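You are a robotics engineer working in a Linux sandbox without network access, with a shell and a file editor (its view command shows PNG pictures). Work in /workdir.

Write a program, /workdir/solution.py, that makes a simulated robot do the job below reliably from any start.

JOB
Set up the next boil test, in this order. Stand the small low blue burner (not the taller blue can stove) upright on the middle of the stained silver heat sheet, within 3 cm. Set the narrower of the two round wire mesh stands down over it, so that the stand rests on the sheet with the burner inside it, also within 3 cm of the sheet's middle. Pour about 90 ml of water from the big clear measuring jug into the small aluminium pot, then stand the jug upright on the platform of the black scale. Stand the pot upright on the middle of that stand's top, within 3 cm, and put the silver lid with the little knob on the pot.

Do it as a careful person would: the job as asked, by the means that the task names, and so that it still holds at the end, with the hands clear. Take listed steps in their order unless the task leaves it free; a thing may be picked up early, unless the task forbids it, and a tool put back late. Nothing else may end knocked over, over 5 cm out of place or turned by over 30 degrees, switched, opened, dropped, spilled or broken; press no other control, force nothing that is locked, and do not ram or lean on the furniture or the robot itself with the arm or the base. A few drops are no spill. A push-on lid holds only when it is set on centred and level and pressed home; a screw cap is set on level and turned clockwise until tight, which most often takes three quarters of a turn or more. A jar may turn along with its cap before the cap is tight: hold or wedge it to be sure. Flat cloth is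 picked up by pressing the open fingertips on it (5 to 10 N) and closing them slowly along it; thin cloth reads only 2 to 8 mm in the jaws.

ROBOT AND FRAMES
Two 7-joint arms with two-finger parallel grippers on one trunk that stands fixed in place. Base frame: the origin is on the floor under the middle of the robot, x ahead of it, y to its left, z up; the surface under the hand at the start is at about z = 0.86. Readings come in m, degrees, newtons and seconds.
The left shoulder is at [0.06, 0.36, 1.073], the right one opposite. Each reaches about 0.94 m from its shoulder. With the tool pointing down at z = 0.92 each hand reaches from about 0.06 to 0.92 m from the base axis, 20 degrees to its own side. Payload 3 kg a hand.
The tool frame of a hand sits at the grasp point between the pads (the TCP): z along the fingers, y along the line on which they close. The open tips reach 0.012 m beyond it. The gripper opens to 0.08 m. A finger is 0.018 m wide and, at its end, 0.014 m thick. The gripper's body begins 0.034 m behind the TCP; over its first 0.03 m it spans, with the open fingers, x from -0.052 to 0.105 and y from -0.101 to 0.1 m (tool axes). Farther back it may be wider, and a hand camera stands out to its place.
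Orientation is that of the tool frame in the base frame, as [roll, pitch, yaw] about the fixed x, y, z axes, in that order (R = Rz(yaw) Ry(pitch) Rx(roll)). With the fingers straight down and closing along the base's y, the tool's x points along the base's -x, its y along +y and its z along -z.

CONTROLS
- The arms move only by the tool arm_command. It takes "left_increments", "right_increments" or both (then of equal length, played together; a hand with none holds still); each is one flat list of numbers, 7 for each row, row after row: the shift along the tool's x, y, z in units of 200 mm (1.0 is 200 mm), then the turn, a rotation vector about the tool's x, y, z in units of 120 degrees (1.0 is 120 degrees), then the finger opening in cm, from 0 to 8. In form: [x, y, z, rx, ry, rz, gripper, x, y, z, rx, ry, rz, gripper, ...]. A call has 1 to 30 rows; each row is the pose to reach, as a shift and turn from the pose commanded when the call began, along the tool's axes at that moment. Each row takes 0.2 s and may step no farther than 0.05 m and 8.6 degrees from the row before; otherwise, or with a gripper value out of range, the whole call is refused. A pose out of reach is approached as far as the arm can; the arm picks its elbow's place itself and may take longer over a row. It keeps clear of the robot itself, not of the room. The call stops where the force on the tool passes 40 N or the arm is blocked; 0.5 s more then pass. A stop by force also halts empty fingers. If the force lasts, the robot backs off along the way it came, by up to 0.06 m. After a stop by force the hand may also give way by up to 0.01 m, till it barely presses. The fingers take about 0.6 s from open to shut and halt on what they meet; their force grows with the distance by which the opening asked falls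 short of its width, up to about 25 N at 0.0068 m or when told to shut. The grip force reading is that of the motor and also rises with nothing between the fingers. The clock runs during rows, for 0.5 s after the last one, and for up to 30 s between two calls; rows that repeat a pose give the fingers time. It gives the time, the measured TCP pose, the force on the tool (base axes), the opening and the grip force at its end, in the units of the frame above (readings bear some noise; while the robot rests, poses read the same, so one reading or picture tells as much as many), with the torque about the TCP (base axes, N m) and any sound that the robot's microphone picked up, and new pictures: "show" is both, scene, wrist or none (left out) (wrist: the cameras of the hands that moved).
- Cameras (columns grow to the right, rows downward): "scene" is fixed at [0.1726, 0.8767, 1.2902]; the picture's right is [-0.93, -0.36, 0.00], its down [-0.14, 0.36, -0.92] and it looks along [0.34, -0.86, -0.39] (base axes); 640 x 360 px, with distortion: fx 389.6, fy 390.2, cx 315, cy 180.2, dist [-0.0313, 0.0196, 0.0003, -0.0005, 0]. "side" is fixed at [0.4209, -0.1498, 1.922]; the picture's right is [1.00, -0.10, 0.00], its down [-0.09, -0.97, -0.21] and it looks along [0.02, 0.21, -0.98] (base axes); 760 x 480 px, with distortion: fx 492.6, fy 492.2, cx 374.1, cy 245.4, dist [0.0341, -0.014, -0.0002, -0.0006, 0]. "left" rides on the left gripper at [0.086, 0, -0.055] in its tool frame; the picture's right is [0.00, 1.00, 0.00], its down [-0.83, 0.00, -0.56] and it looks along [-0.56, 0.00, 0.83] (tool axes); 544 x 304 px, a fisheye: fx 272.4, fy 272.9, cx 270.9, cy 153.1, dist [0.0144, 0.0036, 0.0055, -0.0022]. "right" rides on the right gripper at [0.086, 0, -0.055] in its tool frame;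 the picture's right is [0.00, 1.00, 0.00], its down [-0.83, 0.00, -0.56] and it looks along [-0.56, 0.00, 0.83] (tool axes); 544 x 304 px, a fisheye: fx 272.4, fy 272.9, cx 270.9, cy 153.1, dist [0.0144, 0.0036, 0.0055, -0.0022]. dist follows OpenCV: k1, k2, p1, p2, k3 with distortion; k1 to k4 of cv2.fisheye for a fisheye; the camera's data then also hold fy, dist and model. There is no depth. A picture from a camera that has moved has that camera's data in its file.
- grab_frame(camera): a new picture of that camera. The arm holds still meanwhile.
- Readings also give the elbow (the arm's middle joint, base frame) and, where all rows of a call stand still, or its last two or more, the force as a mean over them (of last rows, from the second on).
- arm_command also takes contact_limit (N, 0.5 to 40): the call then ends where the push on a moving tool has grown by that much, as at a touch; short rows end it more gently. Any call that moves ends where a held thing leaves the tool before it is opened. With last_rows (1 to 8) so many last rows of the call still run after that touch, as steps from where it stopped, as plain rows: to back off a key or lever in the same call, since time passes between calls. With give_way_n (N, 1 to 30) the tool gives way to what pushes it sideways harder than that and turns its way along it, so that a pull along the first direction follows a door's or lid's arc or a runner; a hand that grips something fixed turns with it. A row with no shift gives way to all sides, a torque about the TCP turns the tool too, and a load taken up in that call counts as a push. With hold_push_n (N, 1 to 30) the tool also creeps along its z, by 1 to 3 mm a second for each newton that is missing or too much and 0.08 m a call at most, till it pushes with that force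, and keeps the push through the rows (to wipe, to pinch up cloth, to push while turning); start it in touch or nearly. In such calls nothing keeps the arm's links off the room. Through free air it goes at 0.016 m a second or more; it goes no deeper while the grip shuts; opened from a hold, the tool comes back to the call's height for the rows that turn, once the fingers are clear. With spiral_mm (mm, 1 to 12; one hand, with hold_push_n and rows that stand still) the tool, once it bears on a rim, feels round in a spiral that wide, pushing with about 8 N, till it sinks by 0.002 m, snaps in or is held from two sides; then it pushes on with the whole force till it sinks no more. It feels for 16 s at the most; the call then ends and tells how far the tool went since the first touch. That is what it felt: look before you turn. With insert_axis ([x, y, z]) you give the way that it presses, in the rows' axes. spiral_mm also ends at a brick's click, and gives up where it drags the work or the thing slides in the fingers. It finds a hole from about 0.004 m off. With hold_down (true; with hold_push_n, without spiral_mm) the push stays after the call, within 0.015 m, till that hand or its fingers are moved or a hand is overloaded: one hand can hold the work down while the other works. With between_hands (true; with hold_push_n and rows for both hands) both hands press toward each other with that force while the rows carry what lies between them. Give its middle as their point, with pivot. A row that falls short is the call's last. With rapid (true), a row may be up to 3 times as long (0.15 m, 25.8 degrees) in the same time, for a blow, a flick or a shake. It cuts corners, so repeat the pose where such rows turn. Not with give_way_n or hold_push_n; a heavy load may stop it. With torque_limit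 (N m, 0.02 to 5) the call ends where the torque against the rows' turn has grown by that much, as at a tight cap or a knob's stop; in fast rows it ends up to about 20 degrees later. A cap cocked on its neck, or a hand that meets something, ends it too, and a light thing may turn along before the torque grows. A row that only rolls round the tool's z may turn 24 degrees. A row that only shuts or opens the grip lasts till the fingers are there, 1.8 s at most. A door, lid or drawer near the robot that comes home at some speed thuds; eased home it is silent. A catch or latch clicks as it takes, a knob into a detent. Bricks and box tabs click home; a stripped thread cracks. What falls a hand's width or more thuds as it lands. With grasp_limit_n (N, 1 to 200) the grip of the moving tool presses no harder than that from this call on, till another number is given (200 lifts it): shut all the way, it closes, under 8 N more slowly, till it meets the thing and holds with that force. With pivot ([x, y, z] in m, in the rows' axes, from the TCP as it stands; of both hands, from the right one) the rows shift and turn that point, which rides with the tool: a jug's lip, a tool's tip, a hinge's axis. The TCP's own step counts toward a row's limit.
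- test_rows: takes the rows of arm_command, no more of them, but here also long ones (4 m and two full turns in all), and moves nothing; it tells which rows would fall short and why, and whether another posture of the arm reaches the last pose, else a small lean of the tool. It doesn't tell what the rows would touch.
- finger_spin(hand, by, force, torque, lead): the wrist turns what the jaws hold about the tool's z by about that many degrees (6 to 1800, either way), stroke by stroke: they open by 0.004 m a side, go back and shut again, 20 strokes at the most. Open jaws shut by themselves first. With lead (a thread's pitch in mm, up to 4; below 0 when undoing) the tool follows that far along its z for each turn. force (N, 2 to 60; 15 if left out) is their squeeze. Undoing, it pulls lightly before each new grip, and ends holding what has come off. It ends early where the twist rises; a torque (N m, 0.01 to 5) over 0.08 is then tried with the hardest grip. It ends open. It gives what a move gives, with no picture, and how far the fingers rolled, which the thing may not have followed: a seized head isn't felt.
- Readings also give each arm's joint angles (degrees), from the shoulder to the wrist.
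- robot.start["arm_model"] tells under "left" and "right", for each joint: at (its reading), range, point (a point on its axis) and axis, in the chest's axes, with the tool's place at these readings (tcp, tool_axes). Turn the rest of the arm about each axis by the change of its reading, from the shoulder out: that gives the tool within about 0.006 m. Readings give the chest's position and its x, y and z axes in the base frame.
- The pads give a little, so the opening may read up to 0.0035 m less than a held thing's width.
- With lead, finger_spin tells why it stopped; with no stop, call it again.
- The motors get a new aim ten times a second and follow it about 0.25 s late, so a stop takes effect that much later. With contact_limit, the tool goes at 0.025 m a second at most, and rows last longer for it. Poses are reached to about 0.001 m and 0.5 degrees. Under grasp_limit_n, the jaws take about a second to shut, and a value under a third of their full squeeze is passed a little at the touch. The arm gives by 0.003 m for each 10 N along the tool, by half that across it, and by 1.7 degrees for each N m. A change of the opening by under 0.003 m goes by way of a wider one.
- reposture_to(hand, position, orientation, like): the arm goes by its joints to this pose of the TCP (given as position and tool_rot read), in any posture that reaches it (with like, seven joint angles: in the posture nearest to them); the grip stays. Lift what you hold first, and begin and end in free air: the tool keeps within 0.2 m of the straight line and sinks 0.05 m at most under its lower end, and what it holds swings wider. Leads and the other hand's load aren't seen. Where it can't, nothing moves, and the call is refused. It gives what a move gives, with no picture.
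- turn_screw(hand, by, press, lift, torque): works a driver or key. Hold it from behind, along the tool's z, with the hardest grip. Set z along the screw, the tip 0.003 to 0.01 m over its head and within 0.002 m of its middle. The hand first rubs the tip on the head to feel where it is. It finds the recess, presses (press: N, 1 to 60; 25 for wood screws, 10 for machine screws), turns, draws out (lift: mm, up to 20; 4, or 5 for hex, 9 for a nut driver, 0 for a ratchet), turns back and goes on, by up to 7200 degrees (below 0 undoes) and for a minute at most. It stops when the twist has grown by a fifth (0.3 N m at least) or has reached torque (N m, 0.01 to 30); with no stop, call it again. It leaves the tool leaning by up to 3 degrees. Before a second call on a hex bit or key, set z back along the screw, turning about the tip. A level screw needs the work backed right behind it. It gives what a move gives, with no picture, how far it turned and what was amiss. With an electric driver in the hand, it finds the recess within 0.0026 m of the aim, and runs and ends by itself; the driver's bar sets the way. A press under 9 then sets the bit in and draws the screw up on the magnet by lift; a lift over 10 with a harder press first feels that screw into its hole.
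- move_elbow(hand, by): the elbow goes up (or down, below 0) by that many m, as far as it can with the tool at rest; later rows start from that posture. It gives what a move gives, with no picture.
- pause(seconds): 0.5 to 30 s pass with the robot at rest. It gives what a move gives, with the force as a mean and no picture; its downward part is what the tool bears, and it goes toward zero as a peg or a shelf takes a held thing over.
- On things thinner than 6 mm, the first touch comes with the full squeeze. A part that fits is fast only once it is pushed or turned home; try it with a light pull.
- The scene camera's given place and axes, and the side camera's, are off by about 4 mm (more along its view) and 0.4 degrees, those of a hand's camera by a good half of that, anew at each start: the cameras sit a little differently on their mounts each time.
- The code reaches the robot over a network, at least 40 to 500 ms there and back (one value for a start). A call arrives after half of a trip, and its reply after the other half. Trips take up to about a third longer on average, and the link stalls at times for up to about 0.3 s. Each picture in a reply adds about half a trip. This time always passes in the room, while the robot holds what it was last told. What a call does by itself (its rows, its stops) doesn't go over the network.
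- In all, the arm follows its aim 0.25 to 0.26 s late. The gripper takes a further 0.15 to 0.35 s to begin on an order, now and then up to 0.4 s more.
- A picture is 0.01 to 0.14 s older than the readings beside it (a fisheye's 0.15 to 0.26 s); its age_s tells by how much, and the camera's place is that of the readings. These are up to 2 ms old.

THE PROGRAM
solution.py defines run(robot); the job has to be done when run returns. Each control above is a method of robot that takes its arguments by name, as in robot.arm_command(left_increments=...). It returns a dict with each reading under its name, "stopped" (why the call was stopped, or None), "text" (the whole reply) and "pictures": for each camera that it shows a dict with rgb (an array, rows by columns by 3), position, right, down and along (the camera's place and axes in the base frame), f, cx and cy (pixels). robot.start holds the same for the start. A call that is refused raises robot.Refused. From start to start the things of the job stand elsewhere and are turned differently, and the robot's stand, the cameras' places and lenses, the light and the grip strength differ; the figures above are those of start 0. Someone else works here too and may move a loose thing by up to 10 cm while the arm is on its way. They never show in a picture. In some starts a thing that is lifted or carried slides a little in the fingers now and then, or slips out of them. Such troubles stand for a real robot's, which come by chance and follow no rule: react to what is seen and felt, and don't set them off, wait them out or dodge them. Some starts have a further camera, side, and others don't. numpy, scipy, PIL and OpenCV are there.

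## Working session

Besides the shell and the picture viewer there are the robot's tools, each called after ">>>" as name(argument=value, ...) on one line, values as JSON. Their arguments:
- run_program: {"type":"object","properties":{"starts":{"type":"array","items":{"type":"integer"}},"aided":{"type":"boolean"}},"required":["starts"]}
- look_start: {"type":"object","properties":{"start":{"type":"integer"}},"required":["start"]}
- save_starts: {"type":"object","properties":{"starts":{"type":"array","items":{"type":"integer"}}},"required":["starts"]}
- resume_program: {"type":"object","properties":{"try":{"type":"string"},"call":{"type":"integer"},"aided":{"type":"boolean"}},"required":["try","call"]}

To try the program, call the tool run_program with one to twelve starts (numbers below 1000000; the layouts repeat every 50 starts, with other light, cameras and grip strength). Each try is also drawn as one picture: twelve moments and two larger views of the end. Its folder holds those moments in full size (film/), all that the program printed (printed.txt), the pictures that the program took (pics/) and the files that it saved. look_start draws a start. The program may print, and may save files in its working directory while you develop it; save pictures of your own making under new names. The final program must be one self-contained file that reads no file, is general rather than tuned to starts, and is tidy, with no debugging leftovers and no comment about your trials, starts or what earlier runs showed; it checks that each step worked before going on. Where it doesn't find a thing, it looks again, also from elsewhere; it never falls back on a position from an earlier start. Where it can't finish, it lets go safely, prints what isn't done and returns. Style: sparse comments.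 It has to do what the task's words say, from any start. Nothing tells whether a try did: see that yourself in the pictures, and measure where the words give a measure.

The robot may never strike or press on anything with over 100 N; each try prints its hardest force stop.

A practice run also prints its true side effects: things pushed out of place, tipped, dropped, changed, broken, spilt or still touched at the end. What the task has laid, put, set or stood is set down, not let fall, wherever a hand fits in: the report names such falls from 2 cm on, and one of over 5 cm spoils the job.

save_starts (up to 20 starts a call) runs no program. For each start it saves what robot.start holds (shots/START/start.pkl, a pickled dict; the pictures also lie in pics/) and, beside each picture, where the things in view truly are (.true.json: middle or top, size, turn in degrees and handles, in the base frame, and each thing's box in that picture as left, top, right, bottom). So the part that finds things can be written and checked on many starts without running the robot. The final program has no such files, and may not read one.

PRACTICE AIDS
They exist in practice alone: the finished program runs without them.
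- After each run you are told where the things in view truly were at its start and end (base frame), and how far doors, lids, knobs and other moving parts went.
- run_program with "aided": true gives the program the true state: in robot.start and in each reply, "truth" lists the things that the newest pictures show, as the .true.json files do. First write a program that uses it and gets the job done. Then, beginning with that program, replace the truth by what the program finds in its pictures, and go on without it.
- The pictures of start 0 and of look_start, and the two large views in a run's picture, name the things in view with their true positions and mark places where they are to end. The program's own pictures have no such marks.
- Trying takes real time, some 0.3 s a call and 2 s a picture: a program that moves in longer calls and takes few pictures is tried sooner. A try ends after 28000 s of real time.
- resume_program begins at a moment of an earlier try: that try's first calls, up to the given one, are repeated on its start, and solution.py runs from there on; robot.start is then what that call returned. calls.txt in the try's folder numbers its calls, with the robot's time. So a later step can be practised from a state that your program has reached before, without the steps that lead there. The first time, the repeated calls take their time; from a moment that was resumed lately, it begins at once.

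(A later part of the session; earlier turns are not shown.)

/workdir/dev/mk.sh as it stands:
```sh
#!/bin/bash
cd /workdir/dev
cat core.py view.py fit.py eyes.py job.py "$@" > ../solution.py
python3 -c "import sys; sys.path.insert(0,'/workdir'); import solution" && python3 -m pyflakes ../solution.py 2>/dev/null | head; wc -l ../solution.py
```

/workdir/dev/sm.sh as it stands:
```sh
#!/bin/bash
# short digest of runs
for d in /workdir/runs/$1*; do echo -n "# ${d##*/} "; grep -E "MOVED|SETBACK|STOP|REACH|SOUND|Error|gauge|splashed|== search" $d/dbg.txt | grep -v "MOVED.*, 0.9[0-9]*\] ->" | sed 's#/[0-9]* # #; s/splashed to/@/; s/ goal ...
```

>>> run_program(starts=[51,57,76,54,58,59], aided=true)

```text
start 51: the program ran to its end; ended at 691 s after 270 calls; force stops 0; side effects: none; picture: runs/027_start51/film.png
truly, at the start (base frame, m): small blue burner middle [0.43, 0.164, 0.871], turned 127.0 degrees; aluminium heat sheet middle [0.744, 0.179, 0.861], turned -90.0 degrees; small mesh pot stand middle [0.789, 0.218, 0.88], turned -62.0 degrees; water jug middle [0.453, -0.018, 0.932], turned 64.0 degrees; aluminium pot middle [0.761, 0.113, 0.891], turned -90.0 degrees; scale platform top [0.562, -0.27, 0.878], turned -90.0 degrees; small mesh pot stand top top [0.789, 0.218, 0.898], turned -90.0 degrees; aluminium pot lid middle [0.42, 0.322, 0.87], turned -145.0 degrees; black digital scale middle [0.54, -0.27, 0.869], turned -90.0 degrees; scale power button middle [0.482, -0.227, 0.876], slid to -0.0 (shut 0.0, open 0.002); enamel mug middle [0.75, -0.32, 0.9], turned -120.0 degrees; white bottle cap middle [0.79, -0.195, 0.867], turned -90.0 degrees; scale tare button middle [0.482, -0.313, 0.876], slid to -0.0 (shut 0.0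, open 0.002); teaspoon middle [0.655, -0.35, 0.867], turned -87.0 degrees; thermometer probe middle [0.906, 0.072, 0.981], turned -90.0 degrees; kit bin lid middle [0.988, -0.075, 1.023], turned to -0.0 degrees (shut 0.0, open 110.0)
truly, at the end (base frame, m): small blue burner middle [0.736, 0.177, 0.873], turned 138.0 degrees; aluminium heat sheet middle [0.744, 0.179, 0.861], turned -90.0 degrees; small mesh pot stand middle [0.735, 0.177, 0.88], turned -64.0 degrees; water jug middle [0.564, -0.256, 0.95], turned 81.0 degrees; aluminium pot middle [0.742, 0.18, 0.928], turned -88.0 degrees; scale platform top [0.562, -0.27, 0.878], turned -90.0 degrees; small mesh pot stand top top [0.735, 0.177, 0.898], turned -92.0 degrees; aluminium pot lid middle [0.736, 0.179, 0.966], turned -145.0 degrees; scale tare button middle [0.482, -0.313, 0.876], slid to -0.0 (shut 0.0, open 0.002); scale power button middle [0.482, -0.227, 0.876], slid to -0.0 (shut 0.0, open 0.002); black digital scale middle [0.54, -0.27, 0.869], turned -90.0 degrees; teaspoon middle [0.655, -0.35, 0.867], turned -87.0 degrees; sponge middle [0.69, -0.515, 0.876]
truly, parts that move: scale power button slides from 0 (shut) to 2 (open) mm: -0 at the start, -0 to -0 on the way, -0 at the end; scale tare button slides from 0 (shut) to 2 (open) mm: -0 at the start, -0 to -0 on the way, -0 at the end; kit bin lid turns from 0 (shut) to 110 (open) degrees: -0 at the start, -0 to -0 on the way, -0 at the end; lighter trigger slides from 0 (shut) to 3 (open) mm: -0 at the start, -0 to -0 on the way, -0 at the end; stopwatch start button slides from 0 (shut) to 2 (open) mm: -0 at the start, -0 to -0 on the way, -0 at the end; thermometer power button slides from 0 (shut) to 2 (open) mm: -0 at the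 start, -0 to -0 on the way, -0 at the end; thermometer unit button slides from 0 (shut) to 2 (open) mm: -0 at the start, -0 to -0 on the way, -0 at the end
Trying again: the stand has moved
The boil test is set up.
Water poured, by weight: 87 ml
691/1483 end water 86.6 setbacks ['the stand has moved ']

start 57: the program ran to its end; ended at 731 s after 285 calls; force stops 0; side effects: none; picture: runs/027_start57/film.png
truly, at the start (base frame, m): small blue burner middle [0.41, 0.103, 0.871], turned -20.0 degrees; aluminium heat sheet middle [0.744, 0.129, 0.861], turned -90.0 degrees; small mesh pot stand middle [0.789, 0.168, 0.88], turned -62.0 degrees; water jug middle [0.463, -0.109, 0.932], turned 56.0 degrees; aluminium pot middle [0.761, 0.063, 0.891], turned -90.0 degrees; scale platform top [0.562, -0.32, 0.878], turned -90.0 degrees; small mesh pot stand top top [0.789, 0.168, 0.898], turned -90.0 degrees; aluminium pot lid middle [0.529, 0.414, 0.87], turned 39.0 degrees; scale power button middle [0.482, -0.277, 0.876], slid to -0.0 (shut 0.0, open 0.002); black digital scale middle [0.54, -0.32, 0.869], turned -90.0 degrees; scale tare button middle [0.482, -0.363, 0.876], slid to -0.0 (shut 0.0, open 0.002); square mesh trivet middle [0.745, 0.395, 0.861], turned -82.0 degrees; thermometer probe middle [0.906, 0.022, 0.981], turned -90.0 degrees; enamel mug middle [0.75, -0.37, 0.9], turned -120.0 degrees; flat brown burner middle [0.865, 0.235, 0.867], turned -30.0 degrees
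truly, at the end (base frame, m): small blue burner middle [0.736, 0.128, 0.873], turned -19.0 degrees; aluminium heat sheet middle [0.744, 0.129, 0.861], turned -90.0 degrees; small mesh pot stand middle [0.736, 0.129, 0.88], turned -62.0 degrees; water jug middle [0.558, -0.305, 0.95], turned 99.0 degrees; aluminium pot middle [0.742, 0.129, 0.928], turned -93.0 degrees; scale platform top [0.562, -0.32, 0.878], turned -90.0 degrees; small mesh pot stand top top [0.736, 0.129, 0.898], turned -90.0 degrees; aluminium pot lid middle [0.736, 0.129, 0.966], turned 39.0 degrees; scale tare button middle [0.482, -0.363, 0.876], slid to -0.0 (shut 0.0, open 0.002); scale power button middle [0.482, -0.277, 0.876], slid to -0.0 (shut 0.0, open 0.002); black digital scale middle [0.54, -0.32, 0.869], turned -90.0 degrees; teaspoon middle [0.655, -0.4, 0.867], turned -87.0 degrees; lighter trigger middle [0.667, 0.59, 0.881], slid to -0.0 (shut 0.0, open 0.003)
truly, parts that move: scale power button slides from 0 (shut) to 2 (open) mm: -0 at the start, -0 to -0 on the way, -0 at the end; scale tare button slides from 0 (shut) to 2 (open) mm: -0 at the start, -0 to -0 on the way, -0 at the end; lighter trigger slides from 0 (shut) to 3 (open) mm: -0 at the start, -0 to -0 on the way, -0 at the end; stopwatch start button slides from 0 (shut) to 2 (open) mm: -0 at the start, -0 to -0 on the way, -0 at the end; thermometer power button slides from 0 (shut) to 2 (open) mm: -0 at the start, -0 to -0 on the way, -0 at the end; thermometer unit button slides from 0 (shut) to 2 (open) mm: -0 at the start, -0 to -0 on the way, -0 at the end; stopwatch reset button slides from 0 (shut) to 2 (open) mm: -0 at the start, -0 to -0 on the way, -0 at the end
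Trying again: the pot has moved
The boil test is set up.
Water poured, by weight: 88 ml
731/1439 end water 87.7 setbacks ['the pot has moved ']

start 76: the program ran to its end; ended at 723 s after 268 calls; force stops 0; side effects: none; picture: runs/027_start76/film.png
truly, at the start (base frame, m): small blue burner middle [0.285, 0.31, 0.871], turned -85.0 degrees; aluminium heat sheet middle [0.644, 0.179, 0.861], turned -90.0 degrees; small mesh pot stand middle [0.689, 0.218, 0.88], turned -62.0 degrees; water jug middle [0.359, 0.035, 0.932], turned -72.0 degrees; aluminium pot middle [0.661, 0.113, 0.891], turned -90.0 degrees; scale platform top [0.462, -0.27, 0.878], turned -90.0 degrees; small mesh pot stand top top [0.689, 0.218, 0.898], turned -90.0 degrees; aluminium pot lid middle [0.464, 0.464, 0.87], turned -132.0 degrees; thermometer probe middle [0.806, 0.072, 0.981], turned -90.0 degrees; kit bin lid middle [0.888, -0.075, 1.023], turned to -0.0 degrees (shut 0.0, open 110.0); white bottle cap middle [0.69, -0.195, 0.867], turned -90.0 degrees; enamel mug middle [0.65, -0.32, 0.9], turned -120.0 degrees; square mesh trivet middle [0.645, 0.445, 0.861], turned -82.0 degrees; black digital scale middle [0.44, -0.27, 0.869], turned -90.0 degrees; scale power button middle [0.382, -0.227, 0.876], slid to -0.0 (shut 0.0, open 0.002); thermometer power button middle [0.797, -0.235, 0.888], slid to -0.0 (shut 0.0, open 0.002)
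truly, at the end (base frame, m): small blue burner middle [0.636, 0.177, 0.873], turned -85.0 degrees; aluminium heat sheet middle [0.644, 0.179, 0.861], turned -90.0 degrees; small mesh pot stand middle [0.634, 0.178, 0.88], turned -62.0 degrees; water jug middle [0.46, -0.256, 0.95], turned 96.0 degrees; aluminium pot middle [0.64, 0.179, 0.928], turned -85.0 degrees; scale platform top [0.462, -0.27, 0.878], turned -90.0 degrees; small mesh pot stand top top [0.634, 0.178, 0.898], turned -90.0 degrees; aluminium pot lid middle [0.634, 0.179, 0.966], turned -132.0 degrees; scale tare button middle [0.382, -0.313, 0.876], slid to -0.0 (shut 0.0, open 0.002); black digital scale middle [0.44, -0.27, 0.869], turned -90.0 degrees; scale power button middle [0.382, -0.227, 0.876], slid to -0.0 (shut 0.0, open 0.002); teaspoon middle [0.555, -0.35, 0.867], turned -87.0 degrees; sponge middle [0.59, -0.515, 0.876]; lighter trigger middle [0.567, 0.64, 0.881], slid to -0.0 (shut 0.0, open 0.003); enamel mug middle [0.65, -0.32, 0.9], turned -120.0 degrees; square mesh trivet middle [0.645, 0.445, 0.861], turned -82.0 degrees
truly, parts that move: kit bin lid turns from 0 (shut) to 110 (open) degrees: -0 at the start, -0 to -0 on the way, -0 at the end; scale power button slides from 0 (shut) to 2 (open) mm: -0 at the start, -0 to -0 on the way, -0 at the end; thermometer power button slides from 0 (shut) to 2 (open) mm: -0 at the start, -0 to -0 on the way, -0 at the end; scale tare button slides from 0 (shut) to 2 (open) mm: -0 at the start, -0 to -0 on the way, -0 at the end; lighter trigger slides from 0 (shut) to 3 (open) mm: -0 at the start, -0 to -0 on the way, -0 at the end; stopwatch start button slides from 0 (shut) to 2 (open) mm: -0 at the start, -0 to -0 on the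 way, -0 at the end; stopwatch reset button slides from 0 (shut) to 2 (open) mm: -0 at the start, -0 to -0 on the way, -0 at the end
Trying again: the pot has moved
The boil test is set up.
Water poured, by weight: 93 ml
723/1542 end water 92.8 setbacks ['the pot has moved ']

start 54: the program ran to its end; ended at 703 s after 275 calls; force stops 0; side effects: none; picture: runs/027_start54/film.png
truly, at the start (base frame, m): small blue burner middle [0.562, 0.327, 0.871], turned -104.0 degrees; aluminium heat sheet middle [0.744, 0.179, 0.861], turned -90.0 degrees; small mesh pot stand middle [0.789, 0.218, 0.88], turned -62.0 degrees; water jug middle [0.492, -0.008, 0.932], turned 127.0 degrees; aluminium pot middle [0.761, 0.113, 0.891], turned -90.0 degrees; scale platform top [0.562, -0.27, 0.878], turned -90.0 degrees; small mesh pot stand top top [0.789, 0.218, 0.898], turned -90.0 degrees; aluminium pot lid middle [0.573, 0.445, 0.87], turned -150.0 degrees; scale power button middle [0.482, -0.227, 0.876], slid to -0.0 (shut 0.0, open 0.002); black digital scale middle [0.54, -0.27, 0.869], turned -90.0 degrees; scale tare button middle [0.482, -0.313, 0.876], slid to -0.0 (shut 0.0, open 0.002); enamel mug middle [0.75, -0.32, 0.9], turned -120.0 degrees; white bottle cap middle [0.79, -0.195, 0.867], turned -90.0 degrees; teaspoon middle [0.655, -0.35, 0.867], turned -87.0 degrees; thermometer probe middle [0.906, 0.072, 0.981], turned -90.0 degrees
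truly, at the end (base frame, m): small blue burner middle [0.735, 0.178, 0.873], turned -99.0 degrees; aluminium heat sheet middle [0.744, 0.179, 0.861], turned -90.0 degrees; small mesh pot stand middle [0.734, 0.178, 0.88], turned -63.0 degrees; water jug middle [0.558, -0.256, 0.95], turned 107.0 degrees; aluminium pot middle [0.741, 0.175, 0.928], turned -126.0 degrees; scale platform top [0.562, -0.27, 0.878], turned -90.0 degrees; small mesh pot stand top top [0.734, 0.178, 0.898], turned -91.0 degrees; aluminium pot lid middle [0.736, 0.178, 0.966], turned -149.0 degrees; scale tare button middle [0.482, -0.313, 0.876], slid to -0.0 (shut 0.0, open 0.002); scale power button middle [0.482, -0.227, 0.876], slid to -0.0 (shut 0.0, open 0.002); black digital scale middle [0.54, -0.27, 0.869], turned -90.0 degrees; teaspoon middle [0.655, -0.35, 0.867], turned -87.0 degrees; sponge middle [0.69, -0.515, 0.876]
truly, parts that move: scale power button slides from 0 (shut) to 2 (open) mm: -0 at the start, -0 to -0 on the way, -0 at the end; scale tare button slides from 0 (shut) to 2 (open) mm: -0 at the start, -0 to -0 on the way, -0 at the end; lighter trigger slides from 0 (shut) to 3 (open) mm: -0 at the start, -0 to -0 on the way, -0 at the end; stopwatch start button slides from 0 (shut) to 2 (open) mm: -0 at the start, -0 to -0 on the way, -0 at the end; stopwatch reset button slides from 0 (shut) to 2 (open) mm: -0 at the start, -0 to -0 on the way, -0 at the end; kit bin lid turns from 0 (shut) to 110 (open) degrees: -0 at the start, -0 to -0 on the way, -0 at the end; thermometer power button slides from 0 (shut) to 2 (open) mm: -0 at the start, -0 to -0 on the way, -0 at the end; thermometer unit button slides from 0 (shut) to 2 (open) mm: -0 at the start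, -0 to -0 on the way, -0 at the end
The boil test is set up.
Water poured, by weight: 90 ml
703/1471 end water 90.0 setbacks []

start 58: the program ran to its end; ended at 717 s after 251 calls; force stops 0; side effects: none; picture: runs/027_start58/film.png
truly, at the start (base frame, m): small blue burner middle [0.507, 0.282, 0.871], turned -43.0 degrees; aluminium heat sheet middle [0.694, 0.23, 0.861], turned -90.0 degrees; small mesh pot stand middle [0.739, 0.268, 0.88], turned -62.0 degrees; water jug middle [0.41, 0.091, 0.932], turned -56.0 degrees; aluminium pot middle [0.711, 0.163, 0.891], turned -90.0 degrees; scale platform top [0.512, -0.22, 0.878], turned -90.0 degrees; small mesh pot stand top top [0.739, 0.268, 0.898], turned -90.0 degrees; aluminium pot lid middle [0.434, 0.396, 0.87], turned 88.0 degrees; black digital scale middle [0.49, -0.22, 0.869], turned -90.0 degrees; enamel mug middle [0.7, -0.27, 0.9], turned -120.0 degrees; scale power button middle [0.432, -0.177, 0.876], slid to -0.0 (shut 0.0, open 0.002); white bottle cap middle [0.74, -0.145, 0.867], turned -90.0 degrees; scale tare button middle [0.432, -0.263, 0.876], slid to -0.0 (shut 0.0, open 0.002); teaspoon middle [0.605, -0.3, 0.867], turned -87.0 degrees; thermometer probe middle [0.856, 0.122, 0.981], turned -90.0 degrees; kit bin lid middle [0.939, -0.025, 1.023], turned to -0.0 degrees (shut 0.0, open 110.0)
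truly, at the end (base frame, m): small blue burner middle [0.685, 0.229, 0.873], turned -42.0 degrees; aluminium heat sheet middle [0.694, 0.23, 0.861], turned -90.0 degrees; small mesh pot stand middle [0.685, 0.232, 0.88], turned -63.0 degrees; water jug middle [0.504, -0.209, 0.95], turned 119.0 degrees; aluminium pot middle [0.689, 0.229, 0.928], turned -91.0 degrees; scale platform top [0.512, -0.22, 0.878], turned -90.0 degrees; small mesh pot stand top top [0.685, 0.232, 0.898], turned -91.0 degrees; aluminium pot lid middle [0.684, 0.229, 0.966], turned 88.0 degrees; scale tare button middle [0.432, -0.263, 0.876], slid to -0.0 (shut 0.0, open 0.002); black digital scale middle [0.49, -0.22, 0.869], turned -90.0 degrees; scale power button middle [0.432, -0.177, 0.876], slid to -0.0 (shut 0.0, open 0.002); teaspoon middle [0.605, -0.3, 0.867], turned -87.0 degrees; sponge middle [0.64, -0.465, 0.876]
truly, parts that move: scale power button slides from 0 (shut) to 2 (open) mm: -0 at the start, -0 to -0 on the way, -0 at the end; scale tare button slides from 0 (shut) to 2 (open) mm: -0 at the start, -0 to -0 on the way, -0 at the end; kit bin lid turns from 0 (shut) to 110 (open) degrees: -0 at the start, -0 to -0 on the way, -0 at the end; lighter trigger slides from 0 (shut) to 3 (open) mm: -0 at the start, -0 to -0 on the way, -0 at the end; stopwatch start button slides from 0 (shut) to 2 (open) mm: -0 at the start, -0 to -0 on the way, -0 at the end; stopwatch reset button slides from 0 (shut) to 2 (open) mm: -0 at the start, -0 to -0 on the way, -0 at the end
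The boil test is set up.
Water poured, by weight: 90 ml
716/1457 end water 89.5 setbacks []

start 59: the program ran to its end; ended at 700 s after 253 calls; force stops 0; side effects: none; picture: runs/027_start59/film.png
truly, at the start (base frame, m): small blue burner middle [0.433, 0.055, 0.871], turned 69.0 degrees; aluminium heat sheet middle [0.644, 0.129, 0.861], turned -90.0 degrees; small mesh pot stand middle [0.689, 0.168, 0.88], turned -62.0 degrees; water jug middle [0.383, -0.137, 0.932], turned -58.0 degrees; aluminium pot middle [0.661, 0.063, 0.891], turned -90.0 degrees; scale platform top [0.462, -0.32, 0.878], turned -90.0 degrees; small mesh pot stand top top [0.689, 0.168, 0.898], turned -90.0 degrees; aluminium pot lid middle [0.452, 0.44, 0.87], turned 64.0 degrees; white bottle cap middle [0.69, -0.245, 0.867], turned -90.0 degrees; enamel mug middle [0.65, -0.37, 0.9], turned -120.0 degrees; thermometer probe middle [0.806, 0.022, 0.981], turned -90.0 degrees; kit bin lid middle [0.888, -0.125, 1.023], turned to -0.0 degrees (shut 0.0, open 110.0); black digital scale middle [0.44, -0.32, 0.869], turned -90.0 degrees; square mesh trivet middle [0.645, 0.395, 0.861], turned -82.0 degrees; scale power button middle [0.382, -0.277, 0.876], slid to -0.0 (shut 0.0, open 0.002); thermometer power button middle [0.797, -0.285, 0.888], slid to -0.0 (shut 0.0, open 0.002)
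truly, at the end (base frame, m): small blue burner middle [0.634, 0.127, 0.873], turned 69.0 degrees; aluminium heat sheet middle [0.644, 0.129, 0.861], turned -90.0 degrees; small mesh pot stand middle [0.634, 0.129, 0.88], turned -62.0 degrees; water jug middle [0.455, -0.307, 0.95], turned 119.0 degrees; aluminium pot middle [0.64, 0.127, 0.928], turned -90.0 degrees; scale platform top [0.462, -0.32, 0.878], turned -90.0 degrees; small mesh pot stand top top [0.634, 0.129, 0.898], turned -90.0 degrees; aluminium pot lid middle [0.634, 0.127, 0.966], turned 63.0 degrees; scale tare button middle [0.382, -0.363, 0.876], slid to -0.0 (shut 0.0, open 0.002); scale power button middle [0.382, -0.277, 0.876], slid to -0.0 (shut 0.0, open 0.002); black digital scale middle [0.44, -0.32, 0.869], turned -90.0 degrees; teaspoon middle [0.555, -0.4, 0.867], turned -87.0 degrees; lighter trigger middle [0.567, 0.59, 0.881], slid to -0.0 (shut 0.0, open 0.003); sponge middle [0.59, -0.565, 0.876]; green long lighter middle [0.569, 0.563, 0.87], turned -86.0 degrees; enamel mug middle [0.65, -0.37, 0.9], turned -120.0 degrees
truly, parts that move: kit bin lid turns from 0 (shut) to 110 (open) degrees: -0 at the start, -0 to -0 on the way, -0 at the end; scale power button slides from 0 (shut) to 2 (open) mm: -0 at the start, -0 to -0 on the way, -0 at the end; thermometer power button slides from 0 (shut) to 2 (open) mm: -0 at the start, -0 to -0 on the way, -0 at the end; scale tare button slides from 0 (shut) to 2 (open) mm: -0 at the start, -0 to -0 on the way, -0 at the end; lighter trigger slides from 0 (shut) to 3 (open) mm: -0 at the start, -0 to -0 on the way, -0 at the end; stopwatch start button slides from 0 (shut) to 2 (open) mm: -0 at the start, -0 to -0 on the way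, -0 at the end; stopwatch reset button slides from 0 (shut) to 2 (open) mm: -0 at the start, -0 to -0 on the way, -0 at the end
The boil test is set up.
Water poured, by weight: 93 ml
700/1458 end water 92.6 setbacks []
```

```bash
cd /workdir/dev; ./sm.sh 027 110
```

```text
# 027_start51 53 == search burner;94 == search jug;126 == search pot;253    MOVED small mesh pot stand [0.789, 0.218, 0.88] -> [0.732, 0.264, 0.88] -64.0 0;253 SETBACK the stand has moved ;420 0.0;438 @ 62.9;499 42.3;508 @ 65.19;570 86.6; lid err [0.7 0.9 0.5] tilt 3 
# 027_start54 52 == search burner;97 == search jug;133 == search pot;427 0.0;444 @ 62.78;505 37.5;515 @ 65.45;576 90.0; lid err [-0.   0.5  0.5] tilt 3 
# 027_start57 54 == search burner;100 == search jug;133 == search pot;179    MOVED aluminium pot [0.761, 0.063, 0.891] -> [0.699, 0.094, 0.891] -93.0 0;179 SETBACK the pot has moved ;445 0.0;463 @ 62.83;524 48.4;534 @ 65.03;595 87.7; lid err [-0.3  0.5  0.5] tilt 1 
# 027_start58 57 == search lid;103 == search stand;239    MOVED small blue burner [0.685, 0.225, 0.889] -> [0.685, 0.229, 0.873] -42.0 0;422 0.0;442 @ 63.15;503 52.3;513 @ 65.16;575 89.5; lid err [0.9 0.5 0.5] tilt 1 
# 027_start59 56 == search lid;102 == search stand;232    MOVED small blue burner [0.637, 0.128, 0.888] -> [0.634, 0.127, 0.873] 69.0 0;409 0.0;427 @ 62.96;489 40.6;499 @ 65.59;560 92.6; lid err [0.4 0.9 0.5] tilt 2 
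# 027_start76 55 == search lid;101 == search stand;147    MOVED aluminium pot [0.661, 0.113, 0.891] -> [0.61, 0.179, 0.891] -85.0 0;147 SETBACK the pot has moved ;437 0.0;456 @ 63.14;518 49.4;529 @ 65.4;590 92.8; lid err [-0.7 -0.3  0.5] tilt 3 
```

View /workdir/runs/027_start51/film.png

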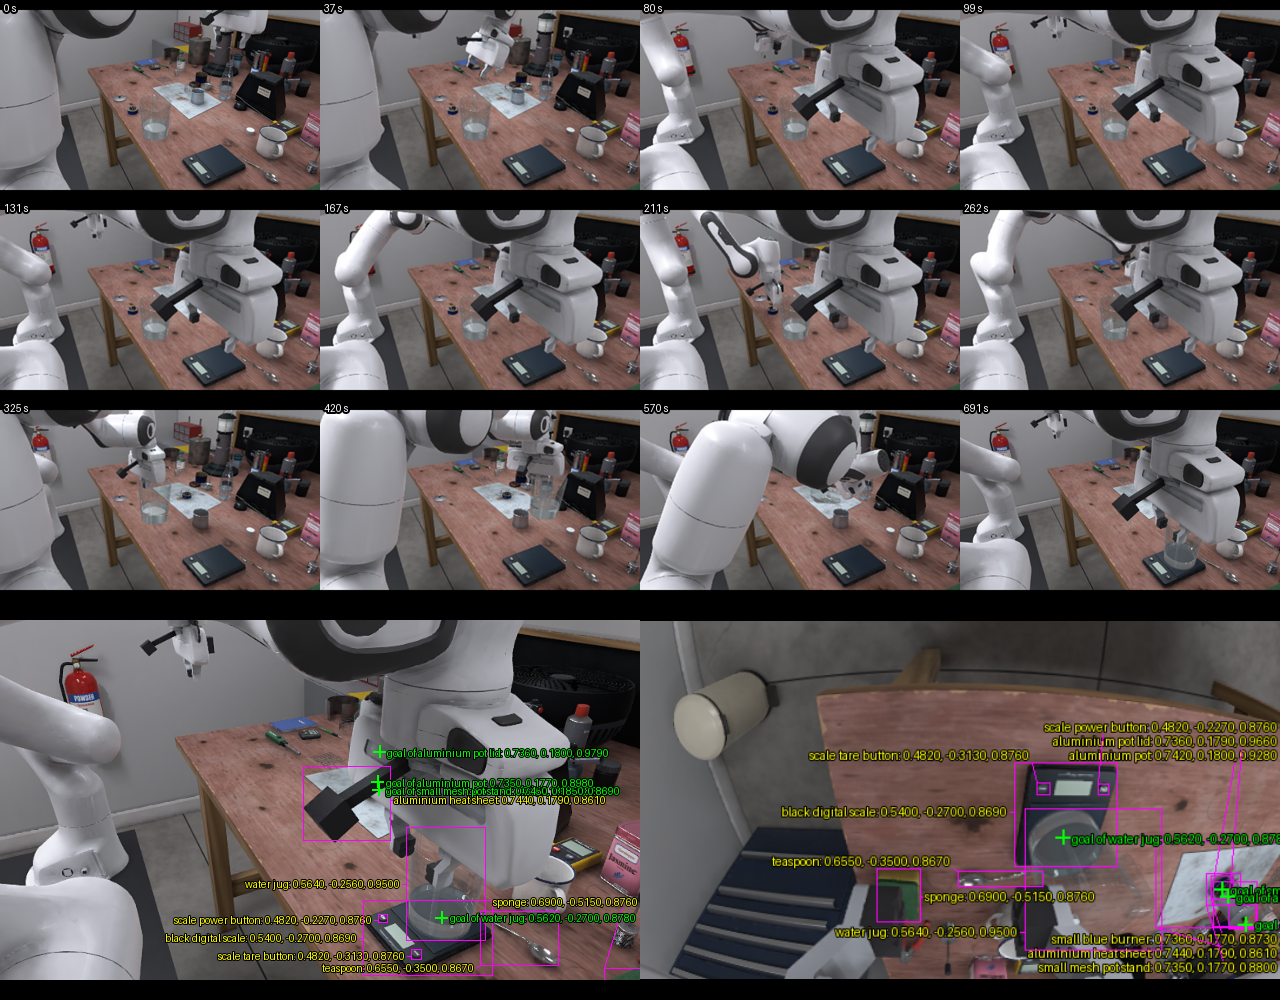

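```bash
cd /workdir/dev; ./mk.sh aid.py
```

```text
1342 ../solution.py
```

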